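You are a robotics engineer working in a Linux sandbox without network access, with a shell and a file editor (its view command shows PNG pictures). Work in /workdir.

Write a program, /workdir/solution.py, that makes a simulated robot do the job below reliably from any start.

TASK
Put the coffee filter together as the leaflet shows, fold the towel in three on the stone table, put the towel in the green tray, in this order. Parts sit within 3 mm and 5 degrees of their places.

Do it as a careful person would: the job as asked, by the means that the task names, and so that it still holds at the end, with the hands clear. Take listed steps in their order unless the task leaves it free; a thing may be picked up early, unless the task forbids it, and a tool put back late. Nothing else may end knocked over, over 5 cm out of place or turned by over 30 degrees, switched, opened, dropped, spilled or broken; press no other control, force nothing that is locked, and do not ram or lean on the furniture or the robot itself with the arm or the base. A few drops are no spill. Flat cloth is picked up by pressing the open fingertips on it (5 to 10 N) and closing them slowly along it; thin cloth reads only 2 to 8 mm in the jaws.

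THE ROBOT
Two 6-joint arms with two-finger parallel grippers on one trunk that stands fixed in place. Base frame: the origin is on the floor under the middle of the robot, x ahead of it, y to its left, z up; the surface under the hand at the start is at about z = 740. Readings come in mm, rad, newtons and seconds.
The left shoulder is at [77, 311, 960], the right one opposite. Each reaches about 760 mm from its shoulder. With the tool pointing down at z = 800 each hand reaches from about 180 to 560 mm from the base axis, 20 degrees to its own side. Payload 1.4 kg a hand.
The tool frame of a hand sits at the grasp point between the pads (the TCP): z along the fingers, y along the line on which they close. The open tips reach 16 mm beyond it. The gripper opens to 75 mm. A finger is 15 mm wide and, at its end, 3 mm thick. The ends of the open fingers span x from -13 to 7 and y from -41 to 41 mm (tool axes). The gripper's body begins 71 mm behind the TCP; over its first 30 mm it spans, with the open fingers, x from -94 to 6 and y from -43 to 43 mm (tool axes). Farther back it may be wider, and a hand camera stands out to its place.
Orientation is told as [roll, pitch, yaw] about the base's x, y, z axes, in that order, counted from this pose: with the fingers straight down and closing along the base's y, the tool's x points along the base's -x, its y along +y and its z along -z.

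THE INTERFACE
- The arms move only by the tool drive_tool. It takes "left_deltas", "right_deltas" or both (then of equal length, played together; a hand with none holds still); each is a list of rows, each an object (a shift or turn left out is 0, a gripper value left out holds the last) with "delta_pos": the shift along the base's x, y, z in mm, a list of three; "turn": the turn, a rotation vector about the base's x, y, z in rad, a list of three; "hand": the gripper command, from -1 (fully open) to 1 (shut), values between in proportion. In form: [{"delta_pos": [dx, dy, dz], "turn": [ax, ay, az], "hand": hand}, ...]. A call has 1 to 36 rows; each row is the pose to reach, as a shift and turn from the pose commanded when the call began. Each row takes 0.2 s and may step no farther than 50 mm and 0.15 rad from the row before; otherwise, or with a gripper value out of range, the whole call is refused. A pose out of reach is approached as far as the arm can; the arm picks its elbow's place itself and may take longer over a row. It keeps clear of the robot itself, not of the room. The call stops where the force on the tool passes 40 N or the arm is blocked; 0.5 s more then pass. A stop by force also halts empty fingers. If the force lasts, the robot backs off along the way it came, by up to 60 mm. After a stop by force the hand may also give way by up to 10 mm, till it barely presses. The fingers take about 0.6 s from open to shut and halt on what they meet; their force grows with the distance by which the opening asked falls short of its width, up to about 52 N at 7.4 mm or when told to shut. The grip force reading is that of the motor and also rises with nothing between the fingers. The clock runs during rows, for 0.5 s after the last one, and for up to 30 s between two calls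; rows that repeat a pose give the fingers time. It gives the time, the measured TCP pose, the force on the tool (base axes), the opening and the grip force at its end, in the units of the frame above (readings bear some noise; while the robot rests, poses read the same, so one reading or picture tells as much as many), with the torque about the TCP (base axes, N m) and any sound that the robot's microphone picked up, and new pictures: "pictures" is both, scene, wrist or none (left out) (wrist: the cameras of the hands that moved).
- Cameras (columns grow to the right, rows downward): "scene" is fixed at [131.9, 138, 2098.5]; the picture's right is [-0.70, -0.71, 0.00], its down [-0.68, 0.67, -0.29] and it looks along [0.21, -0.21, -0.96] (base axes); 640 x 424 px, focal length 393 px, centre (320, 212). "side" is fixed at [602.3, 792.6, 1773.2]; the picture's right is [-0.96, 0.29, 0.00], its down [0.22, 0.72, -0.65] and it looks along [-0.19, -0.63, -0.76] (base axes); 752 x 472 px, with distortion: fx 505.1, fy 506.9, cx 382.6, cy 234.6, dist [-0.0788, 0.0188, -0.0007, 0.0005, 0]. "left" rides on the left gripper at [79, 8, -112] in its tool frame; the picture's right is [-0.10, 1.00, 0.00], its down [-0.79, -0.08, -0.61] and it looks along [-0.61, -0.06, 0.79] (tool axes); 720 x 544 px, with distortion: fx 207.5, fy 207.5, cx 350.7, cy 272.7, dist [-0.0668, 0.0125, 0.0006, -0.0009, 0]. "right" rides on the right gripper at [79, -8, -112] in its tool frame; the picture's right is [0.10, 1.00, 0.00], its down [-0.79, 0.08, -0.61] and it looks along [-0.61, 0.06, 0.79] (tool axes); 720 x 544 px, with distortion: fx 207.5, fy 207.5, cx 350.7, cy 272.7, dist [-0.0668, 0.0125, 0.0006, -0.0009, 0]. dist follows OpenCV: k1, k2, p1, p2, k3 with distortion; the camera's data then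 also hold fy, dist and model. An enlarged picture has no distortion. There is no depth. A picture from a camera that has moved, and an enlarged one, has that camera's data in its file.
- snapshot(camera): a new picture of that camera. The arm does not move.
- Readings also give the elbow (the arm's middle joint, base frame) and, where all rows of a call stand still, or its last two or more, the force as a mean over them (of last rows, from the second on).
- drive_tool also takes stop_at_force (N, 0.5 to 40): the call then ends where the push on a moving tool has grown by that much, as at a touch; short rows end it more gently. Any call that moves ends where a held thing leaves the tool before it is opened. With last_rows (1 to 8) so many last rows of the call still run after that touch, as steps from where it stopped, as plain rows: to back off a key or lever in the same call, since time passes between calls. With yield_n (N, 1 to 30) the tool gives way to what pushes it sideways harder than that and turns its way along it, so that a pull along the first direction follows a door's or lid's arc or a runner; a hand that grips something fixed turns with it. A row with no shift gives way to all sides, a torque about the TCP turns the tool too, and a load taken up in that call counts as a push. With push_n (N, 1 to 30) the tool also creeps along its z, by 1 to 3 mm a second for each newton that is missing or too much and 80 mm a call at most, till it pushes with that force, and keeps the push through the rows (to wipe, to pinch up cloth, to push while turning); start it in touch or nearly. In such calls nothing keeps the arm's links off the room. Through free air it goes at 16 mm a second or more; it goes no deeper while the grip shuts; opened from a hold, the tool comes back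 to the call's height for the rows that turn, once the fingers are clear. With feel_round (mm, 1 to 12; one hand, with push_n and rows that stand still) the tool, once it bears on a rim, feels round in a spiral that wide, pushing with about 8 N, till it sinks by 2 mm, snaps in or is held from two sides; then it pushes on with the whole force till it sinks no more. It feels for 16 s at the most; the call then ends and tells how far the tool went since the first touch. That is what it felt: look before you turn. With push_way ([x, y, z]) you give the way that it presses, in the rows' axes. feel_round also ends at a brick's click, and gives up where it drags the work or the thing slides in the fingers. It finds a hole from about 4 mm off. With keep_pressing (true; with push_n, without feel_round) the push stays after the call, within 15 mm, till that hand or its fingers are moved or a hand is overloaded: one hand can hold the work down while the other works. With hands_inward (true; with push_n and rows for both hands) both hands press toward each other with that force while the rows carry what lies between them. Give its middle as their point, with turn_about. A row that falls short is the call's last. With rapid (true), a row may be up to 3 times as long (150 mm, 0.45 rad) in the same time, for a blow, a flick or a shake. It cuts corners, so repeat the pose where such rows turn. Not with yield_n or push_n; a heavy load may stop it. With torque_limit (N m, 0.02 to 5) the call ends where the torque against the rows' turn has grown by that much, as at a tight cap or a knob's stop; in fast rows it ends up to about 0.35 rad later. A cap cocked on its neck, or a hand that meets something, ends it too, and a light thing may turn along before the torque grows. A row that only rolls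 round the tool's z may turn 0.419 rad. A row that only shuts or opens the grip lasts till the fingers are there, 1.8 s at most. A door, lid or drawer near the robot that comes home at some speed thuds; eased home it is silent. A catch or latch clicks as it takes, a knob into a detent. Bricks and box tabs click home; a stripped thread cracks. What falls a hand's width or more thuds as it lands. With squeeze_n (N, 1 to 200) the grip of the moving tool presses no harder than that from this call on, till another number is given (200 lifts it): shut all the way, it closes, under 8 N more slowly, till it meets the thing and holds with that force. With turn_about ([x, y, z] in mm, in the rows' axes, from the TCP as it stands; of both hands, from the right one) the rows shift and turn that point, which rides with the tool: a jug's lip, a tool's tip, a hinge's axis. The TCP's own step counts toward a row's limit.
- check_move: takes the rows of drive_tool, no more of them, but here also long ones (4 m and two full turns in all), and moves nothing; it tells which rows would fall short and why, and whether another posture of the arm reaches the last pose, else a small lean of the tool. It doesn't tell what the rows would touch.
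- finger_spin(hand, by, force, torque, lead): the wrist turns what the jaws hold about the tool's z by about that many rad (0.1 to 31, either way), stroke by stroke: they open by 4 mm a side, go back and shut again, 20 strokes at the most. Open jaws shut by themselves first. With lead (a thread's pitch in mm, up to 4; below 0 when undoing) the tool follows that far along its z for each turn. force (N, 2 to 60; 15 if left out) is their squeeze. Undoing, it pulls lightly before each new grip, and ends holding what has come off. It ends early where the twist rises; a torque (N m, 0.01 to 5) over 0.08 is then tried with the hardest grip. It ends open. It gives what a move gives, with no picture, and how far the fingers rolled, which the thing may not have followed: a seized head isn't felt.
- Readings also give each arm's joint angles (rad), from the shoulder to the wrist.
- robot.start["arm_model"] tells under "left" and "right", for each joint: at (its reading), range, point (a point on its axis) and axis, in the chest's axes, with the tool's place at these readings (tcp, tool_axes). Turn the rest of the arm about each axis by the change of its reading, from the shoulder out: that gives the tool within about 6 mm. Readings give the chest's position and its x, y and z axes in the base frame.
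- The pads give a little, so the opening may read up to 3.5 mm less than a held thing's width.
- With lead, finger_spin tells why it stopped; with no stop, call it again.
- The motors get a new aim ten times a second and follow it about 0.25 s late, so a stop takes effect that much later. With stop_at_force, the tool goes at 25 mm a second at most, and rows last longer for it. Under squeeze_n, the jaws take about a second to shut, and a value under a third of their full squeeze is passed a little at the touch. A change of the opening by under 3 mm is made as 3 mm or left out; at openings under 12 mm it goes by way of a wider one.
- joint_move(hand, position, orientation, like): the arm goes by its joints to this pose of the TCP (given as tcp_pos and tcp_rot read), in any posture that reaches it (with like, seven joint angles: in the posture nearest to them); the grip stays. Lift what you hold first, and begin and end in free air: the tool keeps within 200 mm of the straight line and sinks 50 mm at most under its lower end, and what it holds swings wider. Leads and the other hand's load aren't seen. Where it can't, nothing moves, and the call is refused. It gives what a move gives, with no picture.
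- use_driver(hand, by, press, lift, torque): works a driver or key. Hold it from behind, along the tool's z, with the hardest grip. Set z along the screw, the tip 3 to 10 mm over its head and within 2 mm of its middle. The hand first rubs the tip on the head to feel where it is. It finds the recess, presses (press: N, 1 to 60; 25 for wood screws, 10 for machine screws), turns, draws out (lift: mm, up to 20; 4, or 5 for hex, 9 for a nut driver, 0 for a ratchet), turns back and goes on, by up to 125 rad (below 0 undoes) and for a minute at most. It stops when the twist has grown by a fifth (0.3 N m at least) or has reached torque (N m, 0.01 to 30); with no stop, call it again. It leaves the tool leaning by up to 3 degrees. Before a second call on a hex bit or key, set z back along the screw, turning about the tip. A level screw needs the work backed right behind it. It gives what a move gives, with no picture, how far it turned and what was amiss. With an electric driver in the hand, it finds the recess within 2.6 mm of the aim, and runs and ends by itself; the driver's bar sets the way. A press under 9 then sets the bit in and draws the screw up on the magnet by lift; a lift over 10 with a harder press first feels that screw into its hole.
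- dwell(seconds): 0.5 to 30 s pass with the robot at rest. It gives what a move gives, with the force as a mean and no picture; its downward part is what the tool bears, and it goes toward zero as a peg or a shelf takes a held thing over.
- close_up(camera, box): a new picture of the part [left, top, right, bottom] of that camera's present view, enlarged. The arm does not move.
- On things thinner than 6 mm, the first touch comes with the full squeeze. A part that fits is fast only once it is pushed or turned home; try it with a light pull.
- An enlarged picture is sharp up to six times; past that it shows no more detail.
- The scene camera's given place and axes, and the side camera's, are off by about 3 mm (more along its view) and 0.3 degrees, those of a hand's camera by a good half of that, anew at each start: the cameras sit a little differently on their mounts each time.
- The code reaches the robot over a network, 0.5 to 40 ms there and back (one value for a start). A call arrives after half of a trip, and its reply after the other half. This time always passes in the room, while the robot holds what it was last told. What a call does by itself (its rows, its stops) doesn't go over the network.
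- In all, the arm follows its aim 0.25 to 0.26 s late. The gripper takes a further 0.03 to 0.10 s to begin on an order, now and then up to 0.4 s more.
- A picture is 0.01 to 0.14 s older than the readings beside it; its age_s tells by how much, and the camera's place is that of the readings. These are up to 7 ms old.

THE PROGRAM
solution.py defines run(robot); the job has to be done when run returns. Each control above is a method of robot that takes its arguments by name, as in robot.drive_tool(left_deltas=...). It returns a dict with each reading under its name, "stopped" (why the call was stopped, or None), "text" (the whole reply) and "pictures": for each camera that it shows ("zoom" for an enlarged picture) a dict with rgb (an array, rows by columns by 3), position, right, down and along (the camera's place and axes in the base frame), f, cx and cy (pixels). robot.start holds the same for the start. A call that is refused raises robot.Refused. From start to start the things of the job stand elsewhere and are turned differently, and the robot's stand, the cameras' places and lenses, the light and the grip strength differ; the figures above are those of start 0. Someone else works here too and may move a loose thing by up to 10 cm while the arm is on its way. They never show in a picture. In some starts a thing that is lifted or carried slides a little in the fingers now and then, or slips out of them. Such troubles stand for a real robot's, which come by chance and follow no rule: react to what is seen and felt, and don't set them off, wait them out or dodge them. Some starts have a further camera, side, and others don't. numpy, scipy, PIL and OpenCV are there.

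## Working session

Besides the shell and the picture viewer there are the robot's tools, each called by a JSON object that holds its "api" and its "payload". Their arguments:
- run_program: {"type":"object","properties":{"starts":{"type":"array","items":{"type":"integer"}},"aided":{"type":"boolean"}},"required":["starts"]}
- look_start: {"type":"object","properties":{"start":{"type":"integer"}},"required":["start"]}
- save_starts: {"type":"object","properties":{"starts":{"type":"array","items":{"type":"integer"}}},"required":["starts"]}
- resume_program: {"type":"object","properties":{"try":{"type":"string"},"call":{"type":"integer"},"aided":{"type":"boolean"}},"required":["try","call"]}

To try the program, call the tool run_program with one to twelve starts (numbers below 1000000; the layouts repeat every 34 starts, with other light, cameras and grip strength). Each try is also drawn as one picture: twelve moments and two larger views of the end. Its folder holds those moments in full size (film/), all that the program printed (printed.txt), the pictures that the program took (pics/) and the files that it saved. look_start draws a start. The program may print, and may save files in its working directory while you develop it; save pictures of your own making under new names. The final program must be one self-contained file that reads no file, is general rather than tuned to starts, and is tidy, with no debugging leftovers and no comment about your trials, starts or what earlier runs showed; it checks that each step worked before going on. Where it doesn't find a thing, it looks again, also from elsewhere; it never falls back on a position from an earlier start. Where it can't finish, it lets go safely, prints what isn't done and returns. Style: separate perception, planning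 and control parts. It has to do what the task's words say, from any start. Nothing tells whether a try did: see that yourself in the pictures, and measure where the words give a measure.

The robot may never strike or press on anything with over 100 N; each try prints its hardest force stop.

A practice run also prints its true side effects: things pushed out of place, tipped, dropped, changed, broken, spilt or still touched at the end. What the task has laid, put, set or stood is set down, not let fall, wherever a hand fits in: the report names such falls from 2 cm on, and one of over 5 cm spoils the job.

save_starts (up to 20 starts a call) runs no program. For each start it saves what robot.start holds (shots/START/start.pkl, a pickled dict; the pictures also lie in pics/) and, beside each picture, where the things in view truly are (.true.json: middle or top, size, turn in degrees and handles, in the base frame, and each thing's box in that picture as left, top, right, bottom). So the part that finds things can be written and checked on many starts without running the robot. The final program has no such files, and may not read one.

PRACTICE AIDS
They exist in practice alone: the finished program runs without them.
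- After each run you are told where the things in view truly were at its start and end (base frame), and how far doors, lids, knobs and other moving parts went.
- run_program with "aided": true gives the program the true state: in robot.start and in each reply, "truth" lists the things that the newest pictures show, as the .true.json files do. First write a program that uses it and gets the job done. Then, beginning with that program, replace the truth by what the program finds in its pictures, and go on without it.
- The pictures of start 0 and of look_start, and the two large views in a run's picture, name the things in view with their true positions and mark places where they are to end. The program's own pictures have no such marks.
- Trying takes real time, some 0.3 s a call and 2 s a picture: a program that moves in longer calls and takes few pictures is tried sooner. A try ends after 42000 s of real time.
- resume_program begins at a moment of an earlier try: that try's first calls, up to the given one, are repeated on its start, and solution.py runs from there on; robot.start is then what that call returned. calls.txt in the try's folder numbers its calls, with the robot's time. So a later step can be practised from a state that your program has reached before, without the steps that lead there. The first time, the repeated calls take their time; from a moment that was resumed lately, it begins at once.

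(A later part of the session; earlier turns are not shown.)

```bash
cd /workdir; cat src/fb_plan_towel.py src/k_cloth.py
```

```text
# ======================================================================== planning: the towel

THIRD = TOWEL_LENGTH / 3
CORNER_HANG_Z, HEM_HANG_Z = TABLE_Z + 470, TABLE_Z + TOWEL_LENGTH + 5
NEAR, NARROW, SHORT_SPAN = -2 * THIRD, 195.0, TOWEL_WIDTH + 25
OTHER = {"left": "right", "right": "left"}


def hang_depth(span):
    """How far the towel hangs from two corners held this far apart."""
    return TOWEL_LENGTH if span < SHORT_SPAN else TOWEL_LENGTH * TOWEL_WIDTH / (span + 45)


class Pinch:
    """A pinch at the towel's outline.

    The inner finger lands on the cloth and stays there; the outer one lands beside the cloth, a little
    lower, and sweeps the edge up against it. A narrow tip is taken between both fingers.
    """

    GAP, BITE, INSET = 8.0, 28.0, 16.0

    def __init__(self, edge, yaw):
        self.edge, self.yaw = edge, yaw
        jaws = left_of(heading(yaw))
        if abs(edge.outward @ jaws) < 0.6:
            self.width, self.roll, self.sweep, self.xy = 62.0, 0.0, np.zeros(2), edge.point - 28 * edge.outward
        else:
            outer, thick = np.sign(edge.outward @ jaws), edge.layers > 1
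            bite = self.BITE if edge.flat else 36.0 if thick else 40.0
            self.width, self.roll = self.GAP + bite, -outer * (0.22 if thick else 0.06)
            self.sweep = -outer * jaws * self.width / 2 * (edge.flat or thick)
            self.xy = edge.point - outer * jaws * (bite - self.GAP) / 2
            if edge.flat:
                self.xy = self.xy - edge.body * (STRIPE_INSET - self.INSET)

    def shifted(self, way):
        other = copy.copy(self)
        other.xy = self.xy + way
        return other

    def deeper(self):
        """The pinch for another try, farther into the cloth."""
        return self.shifted(-(6 if self.edge.flat else 12) * self.edge.outward)

    def at(self, z):
        return stance(self.xy, z, self.yaw, self.roll)

    def way(self):
        return [self.at(z) for z in (TRAVEL_Z, TABLE_Z + 45, TABLE_Z + 8)]


class TowelPlanner:
    """Chooses where to take the towel, and its ways over the lane between the tray and the board."""

    def __init__(self, room, rig):
        self.room, self.rig, self.arms = room, rig, rig.arms
        self.missed = []
        self.lane = self.find_lane()

    def fits(self, ways, step=np.inf, gap=-np.inf):
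        route = Route(self.room, self.arms, ways, step)
        return route.lack <= 0 and route.arm_gap > gap and (
            step == np.inf or route.arm_gap > 100 or self.rig.is_clear(route.paths()))

    def abreast(self, places, lane=None):
        """Ways of both hands side by side through places (along, aside, z, span)."""
        lane = lane or self.lane
        return {side: [stance(lane.point(along, aside + arm.sign * span / 2), z, lane.angle)
                       for along, aside, z, span in places] for side, arm in self.arms.items()}

    def through(self, side, places):
        """A way of one hand through places (xy, z), facing away from its shoulder."""
        return {side: [stance(xy, z, self.arms[side].kinematics.bearing(xy)) for xy, z in places]}

    def first_fit(self, choices, step=np.inf):
        ways = next((ways for ways in choices if self.fits(ways, step)), None)
        if ways is None:
            raise Failure("the hands have no room to lay the towel")
        return ways

    def find_lane(self):
        """The roomiest strip for the towel; its middle is where the far edge is to lie."""
        table, lanes = self.room.table, []
        along = np.arange(-2 * THIRD - 20, 21, 20.0)
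        for far, aside, turn in itertools.product(range(45, 130, 20), range(-150, 151, 10), (0, -0.08, 0.08)):
            lane = Rect(table.point(far, aside), table.angle + turn, 0, 0)
            points = lane.point(along, 0 * along)
            lane.width = 2 * min(self.room.tray.distance(points).min(), self.room.board.distance(points).min())
            if lane.width > TOWEL_WIDTH + 20:
                drawback = 0.25 * abs(lane.middle[1]) + 200 * abs(turn) + 0.3 * abs(far - 85)
                lanes.append((min(lane.width, 400) - drawback - max(lane.middle[0] - 575, 0), lane))
        span = NARROW
        places = (45, 0, HEM_HANG_Z, span), (10, 0, TABLE_Z, span + 40), (-2 * THIRD, 0, TABLE_Z, span)
        for _, lane in sorted(lanes, key=by_worth, reverse=True)[:150]:
            if self.fits(self.abreast(places, lane)):
                return lane
        raise Failure("there is no free place on the table that both hands reach")

    def pinches(self, side, edge, exact=False):
        """The pinches that this hand can make at an edge, the best first."""
        arm, found = self.arms[side], []
        bearing = arm.kinematics.bearing(edge.point)
        slants = {0: 0.0} if exact or edge.flat else {0: 0.0, 0.5: 0.5, -0.5: 0.5}
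        if edge.flat and not exact:
            slants[0.5 * np.sign(edge.outward @ left_of(edge.body))] = 0.4
        if edge.breadth < 36 and not edge.flat:
            slants = {np.pi / 2: 0.0, np.pi / 2 + 0.4: 0.3, np.pi / 2 - 0.4: 0.3, 0: 0.6}
        for slant, flip in itertools.product(slants, (0, np.pi)):
            pinch = Pinch(edge, bearing + wrap(angle_of(edge.outward) - np.pi / 2 + slant + flip - bearing))
            fingers = pinch.xy + np.outer([-1, 1], left_of(heading(pinch.yaw))) * (pinch.width / 2 + 5)
            in_tray = self.room.tray.distance(fingers).max() < -10
            if abs(pinch.yaw - bearing) < 2.0 and (in_tray or self.room.floor_space(fingers).min() > 5):
                route = Route(self.room, self.arms, {side: [pinch.at(TABLE_Z)]}, np.inf)
                if route.lack <= 0:
                    tilt = route.tilts[side][-1]
                    skid = 22 * max(tilt - 0.15, 0) * heading(pinch.yaw)
                    found.append((tilt + slants[slant] + 0.2 * abs(pinch.yaw - bearing), pinch.shifted(-skid)))
        return [pinch for _, pinch in sorted(found, key=by_worth)]

    def pinch_at(self, side, edge, other=None):
        """The best pinch at an edge, or None. With the other hand's stance, one from which both can lift."""
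        for pinch in self.pinches(side, edge):
            if self.fits({side: pinch.way()}, 60.0, 30.0) and (other is None or any(
                    map(self.fits, self.gathers({side: pinch.at(TABLE_Z), OTHER[side]: other}, HEM_HANG_Z, 215)))):
                return pinch
        return None

    def first_pinch(self, cloth):
        """The hand and the pinch most likely to take the towel by one corner alone."""
        def worth(choice):
            side, edge = choice
            striped = any(norm(corner.point - edge.point) < 40 for corner in cloth.corners)
            far = norm(edge.point - self.arms[side].kinematics.base)
            return (edge.flat + 0.4 * striped - edge.breadth / 40 + norm(edge.point - cloth.middle) / 150
                    - max(far - 520, 0) / 200 + 0.2 * (side == "left")
                    - sum(norm(edge.point - point) < 30 for point in self.missed))

        for side, edge in sorted(itertools.product(SIDES, cloth.tips), key=worth, reverse=True):
            pinch = self.pinch_at(side, edge)
            if pinch:
                return side, pinch
        raise Failure("no hand can take the towel where it lies")

    def hem(self, cloth, sense):
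        """A short edge that shows whole and points away from the robot (sense 1) or toward it (-1), or None."""
        return next((hem for hem in cloth.hems
                     if sense * hem.frame.along @ self.lane.along > 0.8 and hem.overhang < 40), None)

    def hem_pinches(self, hem):
        """The untwisted pinches that can be made together at the corners of a hem that lies away from the robot."""
        pinches = {side: pinch for side, edge in hem.corners.items() for pinch in self.pinches(side, edge, True)
                   if abs(wrap(pinch.yaw - hem.frame.angle)) < 0.1}
        ways = {side: pinch.way() + [pinch.shifted(pinch.sweep).at(TABLE_Z)] for side, pinch in pinches.items()}
        return pinches if ways and self.fits(ways, 60.0) else {}

    def hem_pull(self, side, pinch):
        """The way on which one hand draws a hem by its corner to its place in the lane."""
        goal = self.lane.point(-20, self.arms[side].sign * (TOWEL_WIDTH / 2 - Pinch.BITE))
        return {side: [stance(goal, TABLE_Z + 14, self.lane.angle)]}

    def gathers(self, stances, z, span):
        """Ways from these stances up and round till the hands stand abreast; they differ in when the hands turn."""
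        left, right = (stances[side] for side in SIDES)
        middle, apart = (left + right)[:2] / 2, (left - right)[:2]
        turn = wrap(self.lane.angle + np.pi / 2 - angle_of(apart))
        level = max(left[2], right[2], TABLE_Z + 170)
        shares = (0.0, 0.2, 0.4, 0.6, 0.8, 1.0)
        for aside, *timing in itertools.product((0, -40, 40), *[(1.0, 0.3, 3.0)] * 2):
            ways = {}
            for (side, start), power in zip(stances.items(), timing):
                spread = self.arms[side].sign * unit(apart) * np.clip(NARROW - norm(apart), 0, 30) / 2
                ways[side] = [np.r_[start[:2] + spread, max(start[2], TABLE_Z + 70), start[3:]]]
                for u in shares:
                    width = max(norm(apart) + u * u * (span - norm(apart)), min(norm(apart) + 30 + 150 * u, NARROW))
                    half = heading(angle_of(apart) + u * turn) * width / 2
                    xy = middle + u * (self.lane.point(-90, aside) - middle) + self.arms[side].sign * half
                    yaw = start[3] + u ** power * (self.lane.angle - start[3])
                    ways[side].append(stance(xy, level + u * (z - level), yaw, (1 - u) * start[4]))
            yield ways

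    def lays(self, span):
        """Ways that lay the towel toward the robot from two holds this far apart."""
        depth = hang_depth(span)
        nears = NEAR + np.arange(-25 * (span < SHORT_SPAN), 61, 28)
        for near, low, aside, far in itertools.product(nears, (40, 100),
                                                       (0, -30, 30, -60, -90, -120), (130, 90, 45, 0)):
            yield self.abreast([(far, aside, TABLE_Z + depth + 20, span),
                                (near, aside, TABLE_Z + max(depth - 270, low), span)])

    def forward_lays(self, span):
        """Ways that lay the towel away from the robot, hanging by a short edge."""
        for length, near in itertools.product((360, 330, 300), range(-300, -149, 20)):
            yield self.abreast([(near, 0, HEM_HANG_Z + 15, span), (near + length, 0, TABLE_Z + 110, span)])

    @staticmethod
    def zigzag(hem, span):
        """The ways that fold the towel back to its near hem and forward again, a third each time."""
        frame = Rect(hem.frame.middle, hem.frame.angle + np.pi, 0, 0)
        places = (THIRD + 10, 228), (-5, 105), (35, 85), (80, 42), (THIRD - Pinch.INSET, 12)
        return {side: [stance(frame.point(along, sign * span / 2), TABLE_Z + height, wrap(frame.angle))
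                       for along, height in places] for side, sign in zip(SIDES, (1, -1))}

    def lookouts(self, side, xy):
        """Places from which a free hand sees the table round a point."""
        arm = self.arms[side]
        for aside, back in ((40, 0), (80, 20), (120, 50), (160, 90), (200, 130)):
            spot = xy + arm.sign * aside * self.lane.across - back * heading(arm.kinematics.bearing(xy))
            yield self.through(side, [(spot, TRAVEL_Z)])

    def asides(self, side):
        """Places over the robot's stand where a hand is swung outward, farther out of the scene camera's view."""
        arm = self.arms[side]
        return (self.through(side, [(arm.kinematics.base + 135 * heading(arm.sign * swing), TABLE_Z + 280)])
                for swing in (1.4, 1.1, 0.8, 0.25))

    def tail_line(self, side):
        """Where one hand can let the towel hang, and where to it then draws it, away from the other hand."""
        arm, lines = self.arms[side], []
        for along, aside, angle in itertools.product(range(-160, 41, 40), range(-150, 61, 30), np.arange(1.4, 3, 0.25)):
            first = self.lane.point(along, arm.sign * aside)
            last = first + 285 * heading(self.lane.angle + arm.sign * angle)
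            points = np.linspace(first, last, 7)
            space = min(self.room.floor_space(points[:5]).min() + 20, self.room.post_space(points).min() - 50,
                        -self.room.table.distance(last) - 10)
            reach = max(norm(first - self.arms[OTHER[side]].kinematics.base), norm(first - arm.kinematics.base) - 90)
            lines.append((2 * min(space, 100) - max(reach - 470, 0) - 20 * abs(angle - 2.1), first, last))
        for _, first, last in sorted(lines, key=by_worth, reverse=True)[:80]:
            if self.fits(self.through(side, [(first, CORNER_HANG_Z), (last, TABLE_Z + 250), (last, TABLE_Z + 30)])):
                return first, last
        raise Failure("there is no room to draw the towel out")

    def next_pinch(self, cloth, stances, ages):
        """With the towel laid out from both hands: the hand that is to take a new corner and its pinch, or None.

        Best is a corner of the upper layer that shares a short edge with the one in the other hand.
        A hold that has come to nothing several times may be on several layers, and is given up.
        """
        def worth(choice):
            side, edge = choice
            way = stances[OTHER[side]][:2] - edge.point
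            partners = unit(way) @ edge.outward < -0.85 and abs(norm(way) - TOWEL_WIDTH + 50) < 70
            return partners + edge.corner + 2 * uncovered[edge] + 0.1 * ages[side] + norm(way) / 800

        uncovered = {edge: cloth.uncovered(edge) for edge in cloth.corners
                     if min(norm(edge.point - hold[:2]) for hold in stances.values()) > 100}
        sides = [side for side in SIDES if ages[OTHER[side]] < max(3, ages[side] + 1)]
        for side, edge in sorted(itertools.product(sides, uncovered), key=worth, reverse=True):
            pinch = self.pinch_at(side, edge, stances[OTHER[side]])
            if pinch:
                return side, pinch
        return None

    def tray_ways(self, pinch):
        """Ways that hang the folded towel up by a pinch at its end and draw it down into the tray."""
        tray, outward = self.room.tray, pinch.edge.outward
        last, top = TOWEL_WIDTH / 2 - 22, TRAY_FLOOR_Z + TOWEL_WIDTH
        leans = np.sign(pinch.roll) * np.array([(0.25, 0.25), (0.5, 0.25), (0.25, 0), (0.5, 0), (0, 0), (0, -0.25)])
        for (high, low), draw in itertools.product(leans, (tray.along, -tray.along)):
            yaw = pinch.yaw + wrap(angle_of(draw) - angle_of(outward))
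            yield [stance(pinch.xy - 25 * outward, TABLE_Z + 70, pinch.yaw, pinch.roll),
                   stance(pinch.xy - 70 * outward, top + 25, pinch.yaw, high)] + [
                stance(tray.middle + along * draw, z, yaw, roll) for along, z, roll in (
                    (-145, top + 25, high), (-145, top - 20, high), (-105, top - 55, high),
                    (last - 25, TRAY_FLOOR_Z + 45, low), (last, TRAY_FLOOR_Z + 14, low))]

    def into_tray(self, packet):
        """A hand, its pinch at one end of the folded towel, and the way into the tray that tilts the hand least."""
        choices = []
        for side, end in itertools.product(SIDES, (1, -1)):
            edge = Edge(packet.point(end * packet.length / 2, 0), end * packet.along, layers=3)
            for pinch in self.pinches(side, edge, True):
                for rank, way in enumerate(self.tray_ways(pinch)):
                    route = Route(self.room, self.arms, {side: [pinch.at(TABLE_Z)] + way}, np.inf)
                    if route.lack <= 0:
                        tilts = route.tilts[side]
                        choices.append((abs(tilts - tilts[0]).max() + tilts[0] + rank / 80, side, pinch, way))
        for _, side, pinch, way in sorted(choices, key=by_worth):
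            if self.fits({side: pinch.way() + way}, 60.0):
                return side, pinch, way
        raise Failure("no hand can take the towel to the tray")


# ======================================================================== control: cloth

WIPE = 8


class ClothHands:
    """Pinching and carrying cloth."""

    def __init__(self, bench):
        self.bench, self.rig, self.arms = bench, bench.rig, bench.rig.arms

    def tip(self, side):
        position, axes = self.arms[side].pose
        return position + axes @ FINGERTIP

    def stance(self, side):
        return stance(self.tip(side), self.tip(side)[2], yaw_of(self.arms[side].aim[1]))

    def raised(self, side, z):
        """The hand's stance, at this height if that is higher."""
        here = self.stance(side)
        return np.r_[here[:2], max(here[2], z), here[3:]]

    def span(self):
        return norm(self.tip("left") - self.tip("right"))

    def tension(self):
        """The pull between the hands, as the swing joints feel it, which have the least friction."""
        swings = {side: left_of(heading(arm.kinematics.bearing(self.tip(side)))) for side, arm in self.arms.items()}
        shares = np.array([swings[side] @ unit(self.tip(OTHER[side]) - self.tip(side))[:2] for side in SIDES])
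        return shares @ [swings[side] @ self.arms[side].force[:2] for side in SIDES] / (shares @ shares)

    def holding(self, sides=SIDES):
        return [side for side in sides if 0.25 < self.arms[side].opening < 28]

    def carry(self, ways, step=40.0, openings=None, best_tilt=0.1, **options):
        """Follow the ways, also after the cloth has slipped; tells whether the hands got to the ends."""
        route = Route(self.bench.room, self.arms, ways, step, best_tilt)
        if route.lack > Route.MARGIN:
            raise Failure("there is no clear way for the hands")
        paths = route.paths(openings)
        for _ in range(4):
            if self.rig.play(paths, **options):
                return True
            if self.rig.stopped or not self.rig.cut_short:
                break
            gaps = sum(np.linalg.norm([p for p, _, _ in path] - self.arms[side].pose[0], axis=1)
                       for side, path in paths.items())
            paths = {side: path[int(gaps.argmin()):] for side, path in paths.items()}
        return False

    def press(self, widths, shifts, squeeze):
        """Press the fingertips down while the fingers go through these openings."""
        for _ in range(4):
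            self.rig.stand(widths, shifts, push_n=7.0, push_way=[0, 0, -1], squeeze_n=squeeze)
            if not self.rig.cut_short:
                break
            widths, shifts = {side: [0.0, 0.0] for side in widths}, None

    def close(self, pinches):
        """Close the fingers slowly along the cloth, and harder where it has not yet folded up between them."""
        self.rig.settle({side: self.arms[side].aim for side in pinches}, 2.0, 1)
        shares = np.r_[np.zeros(8), np.linspace(0, 1, 8)]
        self.press({side: pinch.width * (1 - shares) for side, pinch in pinches.items()},
                   {side: np.outer(np.r_[shares[1:], 1], at(pinch.sweep, 0)) for side, pinch in pinches.items()}, 15.0)
        stiff = [side for side, pinch in pinches.items() if self.arms[side].opening > 8 or pinch.edge.layers > 1]
        if stiff:
            self.press({side: [0.0] * 2 for side in stiff}, None, 32.0)

    def pinch(self, pinches):
        """Make the pinches; gives the hands that then hold cloth."""
        if not self.carry({side: pinch.way() for side, pinch in pinches.items()}, (45.0, 40.0, 14.0),
                          {side: pinch.width for side, pinch in pinches.items()}):
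            self.rig.stand({side: [45.0] for side in pinches})
            return []
        self.close(pinches)
        return self.holding(pinches)

    def open_empty(self):
        """Open the hands that are shut on nothing, or on too little to be felt."""
        sides = [side for side in SIDES if self.arms[side].opening <= 0.25]
        if sides:
            self.rig.stand({side: [45.0] * 2 for side in sides})

    def smooth_out(self):
        """Loosen both grips and wipe outward over the edges, so that the pinched cloth unrolls."""
        apart = np.r_[unit((self.tip("left") - self.tip("right"))[:2]), 0, 0, 0]
        self.rig.stand({side: [14.0] * 2 for side in SIDES})
        self.carry({side: [self.stance(side) * [1, 1, 0, 1, 1] + arm.sign * out * apart + [0, 0, TABLE_Z + height, 0, 0]
                           for out, height in ((4, WIPE), (36, WIPE), (44, 30))] for side, arm in self.arms.items()}, 12.0)
        self.let_go(SIDES)

    def let_go(self, sides, width=45.0):
        """Open the fingers and draw them up."""
        self.rig.stand({side: [width] * 2 for side in sides})
        ways = {side: [self.raised(side, z) for z in (self.tip(side)[2] + 25, TRAVEL_Z)] for side in sides}
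        self.rig.play(Route(self.bench.room, self.arms, ways, (15.0, 45.0)).paths())
```

```bash
cd /workdir; cat src/e_towel.py src/f_plan.py
```

```text
# ======================================================================== perception: the towel

STRIPE_INSET, FIRST_LINES = 21.5, (52.0, 57.5)


def towel_pattern(a, b, first):
    """The towel's redness a mm in from a long edge and b mm in from a short one, given the first cross line."""
    lines = np.maximum(soft((4 - abs(wrap(a - 20, 40))) / 4), soft((4 - abs(wrap(b - first, 40))) / 4) * (b > 30))
    stripe = soft((7.5 - abs(b - STRIPE_INSET)) / 4)
    return np.maximum(0.52 * lines, stripe) * soft(a / 4) * soft(b / 4)


def redness(view, points, table=None):
    """How red the picture is at a map of points 1.5 mm apart, with broad red faces such as wood left out."""
    colours = Colours(view, table, 1.0)
    red = sample((colours.red + 0.4 * colours.blue) * soft((colours.relative[..., 0] - 0.25) / 0.15),
                 view.pixels(points))
    wood = cv2.dilate(cv2.morphologyEx((red > 0.14).astype(np.uint8), cv2.MORPH_OPEN, disc(15)), disc(4))
    return np.where(wood, 0, red).astype(np.float32)


def towel_mask(red, hidden=False):
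    """The patch of a redness map that the towel's lines cover; hidden parts may join its pieces."""
    lines = cv2.morphologyEx((red > 0.3).astype(np.uint8), cv2.MORPH_OPEN, np.ones((2, 2), np.uint8))
    closed = cv2.morphologyEx(np.pad(lines, 25), cv2.MORPH_CLOSE, disc(19))[25:-25, 25:-25] > 0
    pieces = [blob & closed for blob in blobs(closed | hidden)] + [closed & False]
    return ndimage.binary_fill_holes(max(pieces, key=lambda piece: red[piece].sum()))


def find_towel(view, middle, table, ignore):
    """The middle and the radius of the towel in a picture that may blur its lines, or None."""
    points = Grid(middle, 520, 1.5).points()
    points = points[towel_mask(1.8 * redness(view, at(points, TABLE_Z + 2), table) * ~ignore(points))]
    if len(points) < 1500:
        return None
    middle, radius = cv2.minEnclosingCircle(points.astype(np.float32))
    return np.array(middle), radius


def hang_length(view, tip, table):
    """How far the towel hangs below the fingertips, in a picture from the side."""
    aside, drop = np.meshgrid(np.arange(-120, 121, 1.5), np.arange(0, 500, 1.5))
    points = at(tip[:2] + aside[..., None] * left_of(unit((tip - view.position)[:2])), tip[2] - drop)
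    return float(drop[towel_mask(redness(view, points, table))].max(initial=0))


def steps_from(mask, cell):
    """For each cell of a mask, the length in cells of the way to it from one of them."""
    steps, reached = np.zeros(mask.shape), np.zeros(mask.shape, np.uint8)
    reached[cell] = 1
    kernels = [cv2.getStructuringElement(shape, (3, 3)) for shape in (cv2.MORPH_CROSS, cv2.MORPH_RECT)]
    for count in itertools.count(1):
        grown = cv2.dilate(reached, kernels[count % 2]) & mask
        if np.array_equal(grown, reached):
            return steps
        steps[grown > reached], reached = count, grown


class Edge:
    """A place on the towel's outline, with the way out of the cloth there.

    breadth tells how blunt the outline is. At the end of a stripe, corner tells how well the pattern fits
    that of a flat corner, and body is the way from the short edge into the cloth.
    """

    def __init__(self, point, outward, breadth=55.0, corner=None, body=None, layers=1):
        self.point, self.outward, self.breadth, self.layers = np.array(point, float), unit(outward), breadth, layers
        self.striped, self.corner, self.body = corner is not None, corner or 0.0, body

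    @property
    def flat(self):
        return self.corner > 0.66


class Stripe:
    """A visible piece of a dark stripe: its middle line, its ends on the outline, and how many ends are hidden."""

    def __init__(self, line, ends, hidden):
        self.ends, self.hidden, self.middle = ends, hidden, line.mean(axis=0)
        self.direction = np.linalg.svd(line - self.middle, full_matrices=False)[2][0]
        self.span = np.sort((line - self.middle) @ self.direction)[[0, -1]]
        self.length = float(np.ptp(self.span))
        self.bend = float(np.percentile(abs((line - self.middle) @ left_of(self.direction)), 90))


class Hem:
    """A short edge that lies straight: a frame in its middle that points out of the cloth, and its visible corners.

    flaw is how much of its length is missing, as where a corner is turned over.
    """

    def __init__(self, stripe, cloth):
        outward = left_of(stripe.direction) * np.sign(left_of(stripe.direction) @ (stripe.middle - cloth.middle))
        frame = Rect(stripe.middle + STRIPE_INSET * outward, angle_of(outward), 0, 0)
        along, across = frame.local(cloth.points).T
        self.overhang, self.corners, sides, self.flaw = float(along.max()), {}, [], 0.0
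        for end in stripe.ends:
            sign = np.sign(end.outward @ frame.across)
            sides.append(sign * np.max(sign * across[abs(along + 72) < 30], initial=0))
            self.flaw += max(sign * (sides[-1] - frame.local(end.point)[1]) - 4, 0) + 10 * (not end.flat)
            self.corners[SIDES[int(sign < 0)]] = Edge(end.point, sign * frame.across, 55.0, end.corner, -outward)
        if len(sides) == 1:
            sides.append(sides[0] - np.sign(sides[0]) * TOWEL_WIDTH)
        self.flaw += max(TOWEL_WIDTH - 12 - np.ptp(sides), 0)
        self.frame = Rect(frame.point(0, np.mean(sides)), frame.angle, 0, np.ptp(sides))


class Cloth:
    """The towel as a picture shows it, mapped onto the table.

    ignore and hidden tell for points on the table where the towel cannot lie, and where it cannot be seen.
    """

    def __init__(self, view, middle, half, table, ignore, hidden):
        self.grid = Grid(middle, half, 1.5)
        points = self.grid.points()
        self.red = redness(view, at(points, TABLE_Z + 2), table) * ~ignore(points)
        self.hidden = hidden(points) | ~view.sees(at(points, TABLE_Z), 3)
        self.mask = towel_mask(self.red, self.hidden)
        self.points, self.area = points[self.mask], self.mask.sum() * self.grid.step ** 2
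        self.stripes, self.corners, self.tips, self.hems = [], [], [], []
        if self.area > 3000:
            self.middle = self.points.mean(axis=0)
            self.stripes = [self.stripe_along(line) for line in self.dark_lines()]
            self.corners = [end for stripe in self.stripes for end in stripe.ends if end.flat or end.breadth < 60]
            self.hems = [Hem(stripe, self) for stripe in self.stripes if stripe.ends and stripe.bend < 16
                         and len(stripe.ends) + stripe.hidden == 2 and stripe.length > 215 - 75 * stripe.hidden]
            self.tips = self.outline_tips()

    def is_whole(self):
        """Whether all of the outline is in view."""
        unseen = np.pad(self.hidden[1:-1, 1:-1], 1, constant_values=True)
        return not (cv2.dilate(self.mask.astype(np.uint8), disc(6)) & unseen).any()

    def fold_flaw(self):
        """By how many mm the outline and the upper stripe miss those of the towel folded in three."""
        if not self.stripes:
            return np.inf
        box, stripe = self.box(), max(self.stripes, key=lambda stripe: stripe.length)
        ends = abs(box.local(stripe.middle + np.outer(stripe.span, stripe.direction)))
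        return max(abs(box.length - TOWEL_WIDTH) - 6, abs(box.width - THIRD) - 2, box.width - self.area / box.length - 10,
                   np.linalg.norm(ends - [box.length / 2 - 6, box.width / 2 - STRIPE_INSET], axis=1).max() - 6)

    def box(self):
        """The smallest rectangle round the towel."""
        middle, size, angle = cv2.minAreaRect(self.points.astype(np.float32))
        return Rect(middle, np.radians(angle) + np.pi / 2 * (size[1] > size[0]), max(size), min(size))

    def values(self, image, xy):
        xy = np.asarray(xy, float)
        return sample(image.astype(np.float32), self.grid.cells(xy.reshape(-1, xy.shape[-2], 2))).reshape(xy.shape[:-1])

    def dark_lines(self):
        """The middle line of each visible piece of the dark stripes."""
        dark = cv2.morphologyEx((self.mask & (self.red > 0.76)).astype(np.uint8), cv2.MORPH_OPEN, disc(1))
        for piece in blobs(dark):
            window = ndimage.find_objects(piece.astype(int))[0]
            mask, xy = piece[window].astype(np.uint8), self.grid.points()[window]
            if mask.sum() * self.grid.step ** 2 < 220:
                break
            steps = steps_from(mask, tuple(np.argwhere(mask)[0]))
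            steps = steps_from(mask, np.unravel_index(steps.argmax(), steps.shape)) // 4
            line = np.array([xy[(steps == k) & (mask > 0)].mean(axis=0) for k in range(int(steps.max()) + 1)])
            if len(line) >= 6:
                yield line[2:-2]
            else:
                middle = xy[mask > 0].mean(axis=0)
                yield middle + np.outer([-1, 1], np.linalg.svd(xy[mask > 0] - middle, full_matrices=False)[2][0])

    def stripe_along(self, line):
        points, ends, hidden = [line], [], 0
        for path in (line, line[::-1]):
            outward = unit(path[0] - path[min(8, len(path) - 1)])
            ray = path[0] + np.outer(np.arange(120), outward)
            dark, rim = np.argmax(self.values(self.red, ray) < 0.55), np.argmin(self.values(self.mask, ray) > 0.5)
            points.append(ray[[dark]])
            if rim - dark < (75 if len(line) > 25 else 25):
                end = self.corner_at(ray[dark if rim - dark < 8 else rim - 2], outward)
                if self.values(self.hidden, ray[:rim + 15]).any() and end.corner < 0.8:
                    hidden += 1
                else:
                    ends.append(end)
        return Stripe(np.concatenate(points), ends, hidden)

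    def near(self, point):
        """The cloth round a point, and how broad it is there."""
        points = self.points[np.linalg.norm(self.points - point, axis=1) < 45]
        return points, len(points) * self.grid.step ** 2 / 45

    def pattern_fit(self, point, outward, size):
        """How well a square of this size fits a corner's pattern, with the stripe ending at the point.

        Also gives the side of the stripe on which the cloth then lies.
        """
        a, b = (v.ravel() for v in np.meshgrid(np.arange(3.0, size, 2.5), np.r_[3:11:2.5, 33:size:2.5]))
        patterns = np.array([unit(red - red.mean()) for red in (towel_pattern(a, b, first) for first in FIRST_LINES)])
        poses = list(itertools.product((1, -1), np.arange(-0.2, 0.21, 3.5 / size), (-4, -2, 0, 2, 4), (-2, 0, 2)))
        hand, turn, inward, aside = np.array(poses, float).T[..., None]
        out = heading(angle_of(outward) + turn)
        xy = point - out * (a + inward)[..., None] + left_of(out) * (hand * (b - STRIPE_INSET + aside))[..., None]
        red = np.minimum(self.values(self.red, xy), 0.6)
        red -= red.mean(axis=1, keepdims=True)
        scores = (red @ patterns.T).max(axis=1) / (np.linalg.norm(red, axis=1) + 0.2)
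        return float(scores.max()), left_of(outward) * hand[scores.argmax(), 0]

    def corner_at(self, point, outward):
        return Edge(point, outward, max(self.near(point)[1], 40), *self.pattern_fit(point, outward, 68))

    def uncovered(self, corner):
        """How far the pattern runs on from a corner unbroken by another layer, from 0 to 1."""
        return self.pattern_fit(corner.point, corner.outward, 130)[0]

    def corner_near(self, point):
        """The corner that was seen at this point before, or None."""
        corners = [end for stripe in self.stripes for end in stripe.ends
                   if norm(end.point - point) < (70 if end in self.corners else 35)]
        return max(corners, key=lambda edge: edge.corner - norm(edge.point - point) / 200, default=None)

    def tip(self, direction):
        """The place that stands out farthest this way: a flat corner if one lies there."""
        point = self.points[np.argmax(self.points @ direction)]
        corners = [edge for edge in self.corners if edge.flat and norm(edge.point - point) < 42]
        if corners:
            return max(corners, key=lambda edge: edge.corner)
        points, breadth = self.near(point)
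        return Edge(point, point - points.mean(axis=0), breadth)

    def outline_tips(self):
        """The places that stand out farthest, all round, as far as they are in plain view."""
        tips = []
        for tip in map(self.tip, heading(np.arange(16) * np.pi / 8)):
            in_view = tip.flat or not self.values(self.hidden, tip.point + 15 * heading(np.arange(8) * np.pi / 4)).any()
            if in_view and all(norm(tip.point - other.point) > 35 for other in tips):
                tips.append(tip)
        return tips


# ======================================================================== planning: ways for the hands

CAMERA = np.array([79.0, 0.0, -112.0])
HAND_BALLS = np.array([(-3, 0, 5), (-25, 0, -30), (-42, 0, -114), CAMERA, (-44, 0, -150), (-44, 0, -200),
                       (-44, 0, -240)], float)
BALL_RADII = np.array([30, 35, 65, 28, 42, 45, 45, 40, 40, 40, 40, 42], float)
TRAVEL_Z = 935.0


def arm_balls(arm, position, axes):
    """The middles of the balls that cover the hand, its camera and the forearm."""
    hand = position[..., None, :] + np.swapaxes(axes @ HAND_BALLS.T, -1, -2)
    return np.concatenate([hand, arm.kinematics.forearm(position, axes)], axis=-2)


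def arm_gap(arms, poses):
    """The least gap between the arms in these poses; an arm without poses stays where it is."""
    left, right = (arm_balls(arms[side], *poses.get(side, arms[side].aim)) for side in SIDES)
    gaps = np.linalg.norm(left[..., None, :] - right[..., None, :, :], axis=-1) - BALL_RADII - BALL_RADII[:, None]
    return np.nanmin(gaps)


def behind_arms(arms, eye, xy):
    """Which points on the table the arms hide from an eye."""
    rays = at(xy, TABLE_Z) - eye
    rays /= np.linalg.norm(rays, axis=-1, keepdims=True)
    hidden = np.zeros(rays.shape[:-1], bool)
    for arm in arms:
        for ball, radius in zip(arm_balls(arm, *arm.pose) - eye, BALL_RADII):
            hidden |= rays @ ball > np.sqrt(ball @ ball - radius ** 2)
    return hidden


def outside(*excesses):
    """The distance from a box, given by how far a point lies beyond each of its faces."""
    excess = np.array(np.broadcast_arrays(*excesses))
    return np.linalg.norm(np.maximum(excess, 0), axis=0) + np.minimum(excess.max(axis=0), 0)


def table_frame(tray, board):
    """The part of the table that may be used. The tray and the board stand side by side along its front edge."""
    frame = Rect((tray.middle + board.middle) / 2, angle_of(board.middle - tray.middle) - np.pi / 2, 0, 0)
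    return Rect(frame.point(65, 0), frame.angle, 500, norm(board.middle - tray.middle) + 500)


class Room:
    """The space on and over the table. Posts are what stands up from it: x, y, radius and top."""

    def __init__(self, table, tray, board, posts):
        self.table, self.tray, self.board, self.posts = table, tray, board, list(posts)

    def floor_space(self, xy):
        """How far points on the table are from its bounds and from all that stands on it."""
        return np.min([-self.table.distance(xy), self.tray.distance(xy), self.board.distance(xy),
                       self.post_space(xy)], axis=0)

    def post_space(self, xy):
        return np.min([np.linalg.norm(xy[..., :2] - post[:2], axis=-1) - post[2] for post in self.posts], axis=0)

    def ball_space(self, arm, balls):
        """The least gap between an arm's balls and the table, leaflet, walls, own stand and posts."""
        x, y, z = np.moveaxis(balls, -1, 0)
        along, across = np.moveaxis(self.table.local(balls), -1, 0)
        gaps = [z - TABLE_Z + 1000 * (np.arange(len(BALL_RADII)) < 2), 470 - along, outside(265 - along, z - 1020),
                across + self.table.width / 2 + 15, outside(x - 150, abs(y) - 420, z - 850)]
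        for px, py, radius, top in self.posts + [(*arm.kinematics.base, 62.0, 1000.0)]:
            gaps.append(outside(np.hypot(x - px, y - py) - radius, z - top))
        return np.min(np.min(gaps, axis=0) - BALL_RADII, axis=-1)


def stance(xy, z, yaw, roll=0.0):
    """Where the fingertips are, and how the hand is turned and rolled; its tilt is left to the planner."""
    return np.array([xy[0], xy[1], z, yaw, roll], float)


class Route:
    """Tool poses that take the fingertips of one or both hands, in step, through their stances.

    lack is the most by which a pose falls short of room or reach. With an endless step only the
    stances themselves are judged.
    """

    TILTS = np.arange(-0.5, 1.31, 0.05)
    MARGIN = 14.0

    def __init__(self, room, arms, ways, step=45.0, best_tilt=0.1):
        self.room, self.arms, self.best_tilt = room, arms, best_tilt
        rows, first_tilts = {}, {}
        for side in ways:
            position, axes = arms[side].aim
            roll, pitch, yaw = Rotation.from_matrix(axes * [-1, 1, -1]).as_euler("xyz")
            rows[side], first_tilts[side] = [np.r_[position + axes @ FINGERTIP, yaw, roll]], -pitch
        for goals, size in zip(zip(*ways.values()), np.broadcast_to(step, len(next(iter(ways.values()))))):
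            moves = [goal - rows[side][-1] for side, goal in zip(ways, goals)]
            count = int(np.ceil(max(max(norm(move[:3]) / size, 375 * norm(move[3:]) / size, 0.5) for move in moves)))
            for side, move in zip(ways, moves):
                rows[side] += [rows[side][-1] + move * (i + 1) / count for i in range(count)]
        self.poses, self.tilts, self.lack = {}, {}, 0.0
        for side in ways:
            self.choose_tilts(side, np.array(rows[side][1:]), first_tilts[side], 1000 / np.max(step))
        self.arm_gap = arm_gap(arms, self.poses)
        self.lack = max(self.lack, min(self.MARGIN + 3, arm_gap(arms, {}) - 3) - self.arm_gap)

    def choose_tilts(self, side, stances, first, stiffness):
        """The smoothest outward tilts near the best one with which the arm reaches the stances and keeps clear."""
        arm = self.arms[side]
        axes = attitude(stances[:, 4:], -self.TILTS, stances[:, 3:4])
        positions = stances[:, None, :3] - axes @ FINGERTIP
        lack = np.nan_to_num(np.maximum(self.MARGIN - self.room.ball_space(arm, arm_balls(arm, positions, axes)), 0))
        lack += 3.0 * ~arm.reaches(positions, axes) + 100.0 * ~arm.reaches(positions, axes, 0.0)
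        change = stiffness * (self.TILTS[:, None] - self.TILTS) ** 2
        total, links = stiffness * (self.TILTS - first) ** 2, []
        for cost in 10 * lack + abs(self.TILTS - self.best_tilt):
            links.append(np.argmin(total + change, axis=1))
            total = np.min(total + change, axis=1) + cost
        chosen = [int(total.argmin())]
        for link in links[:0:-1]:
            chosen.insert(0, link[chosen[0]])
        index = np.arange(len(stances)), np.array(chosen)
        self.poses[side], self.tilts[side] = (positions[index], axes[index]), self.TILTS[chosen]
        self.lack = max(self.lack, float(lack[index].max()))

    def paths(self, openings=None):
        return {side: [(p, r, openings and openings[side]) for p, r in zip(*poses)]
                for side, poses in self.poses.items()}
```

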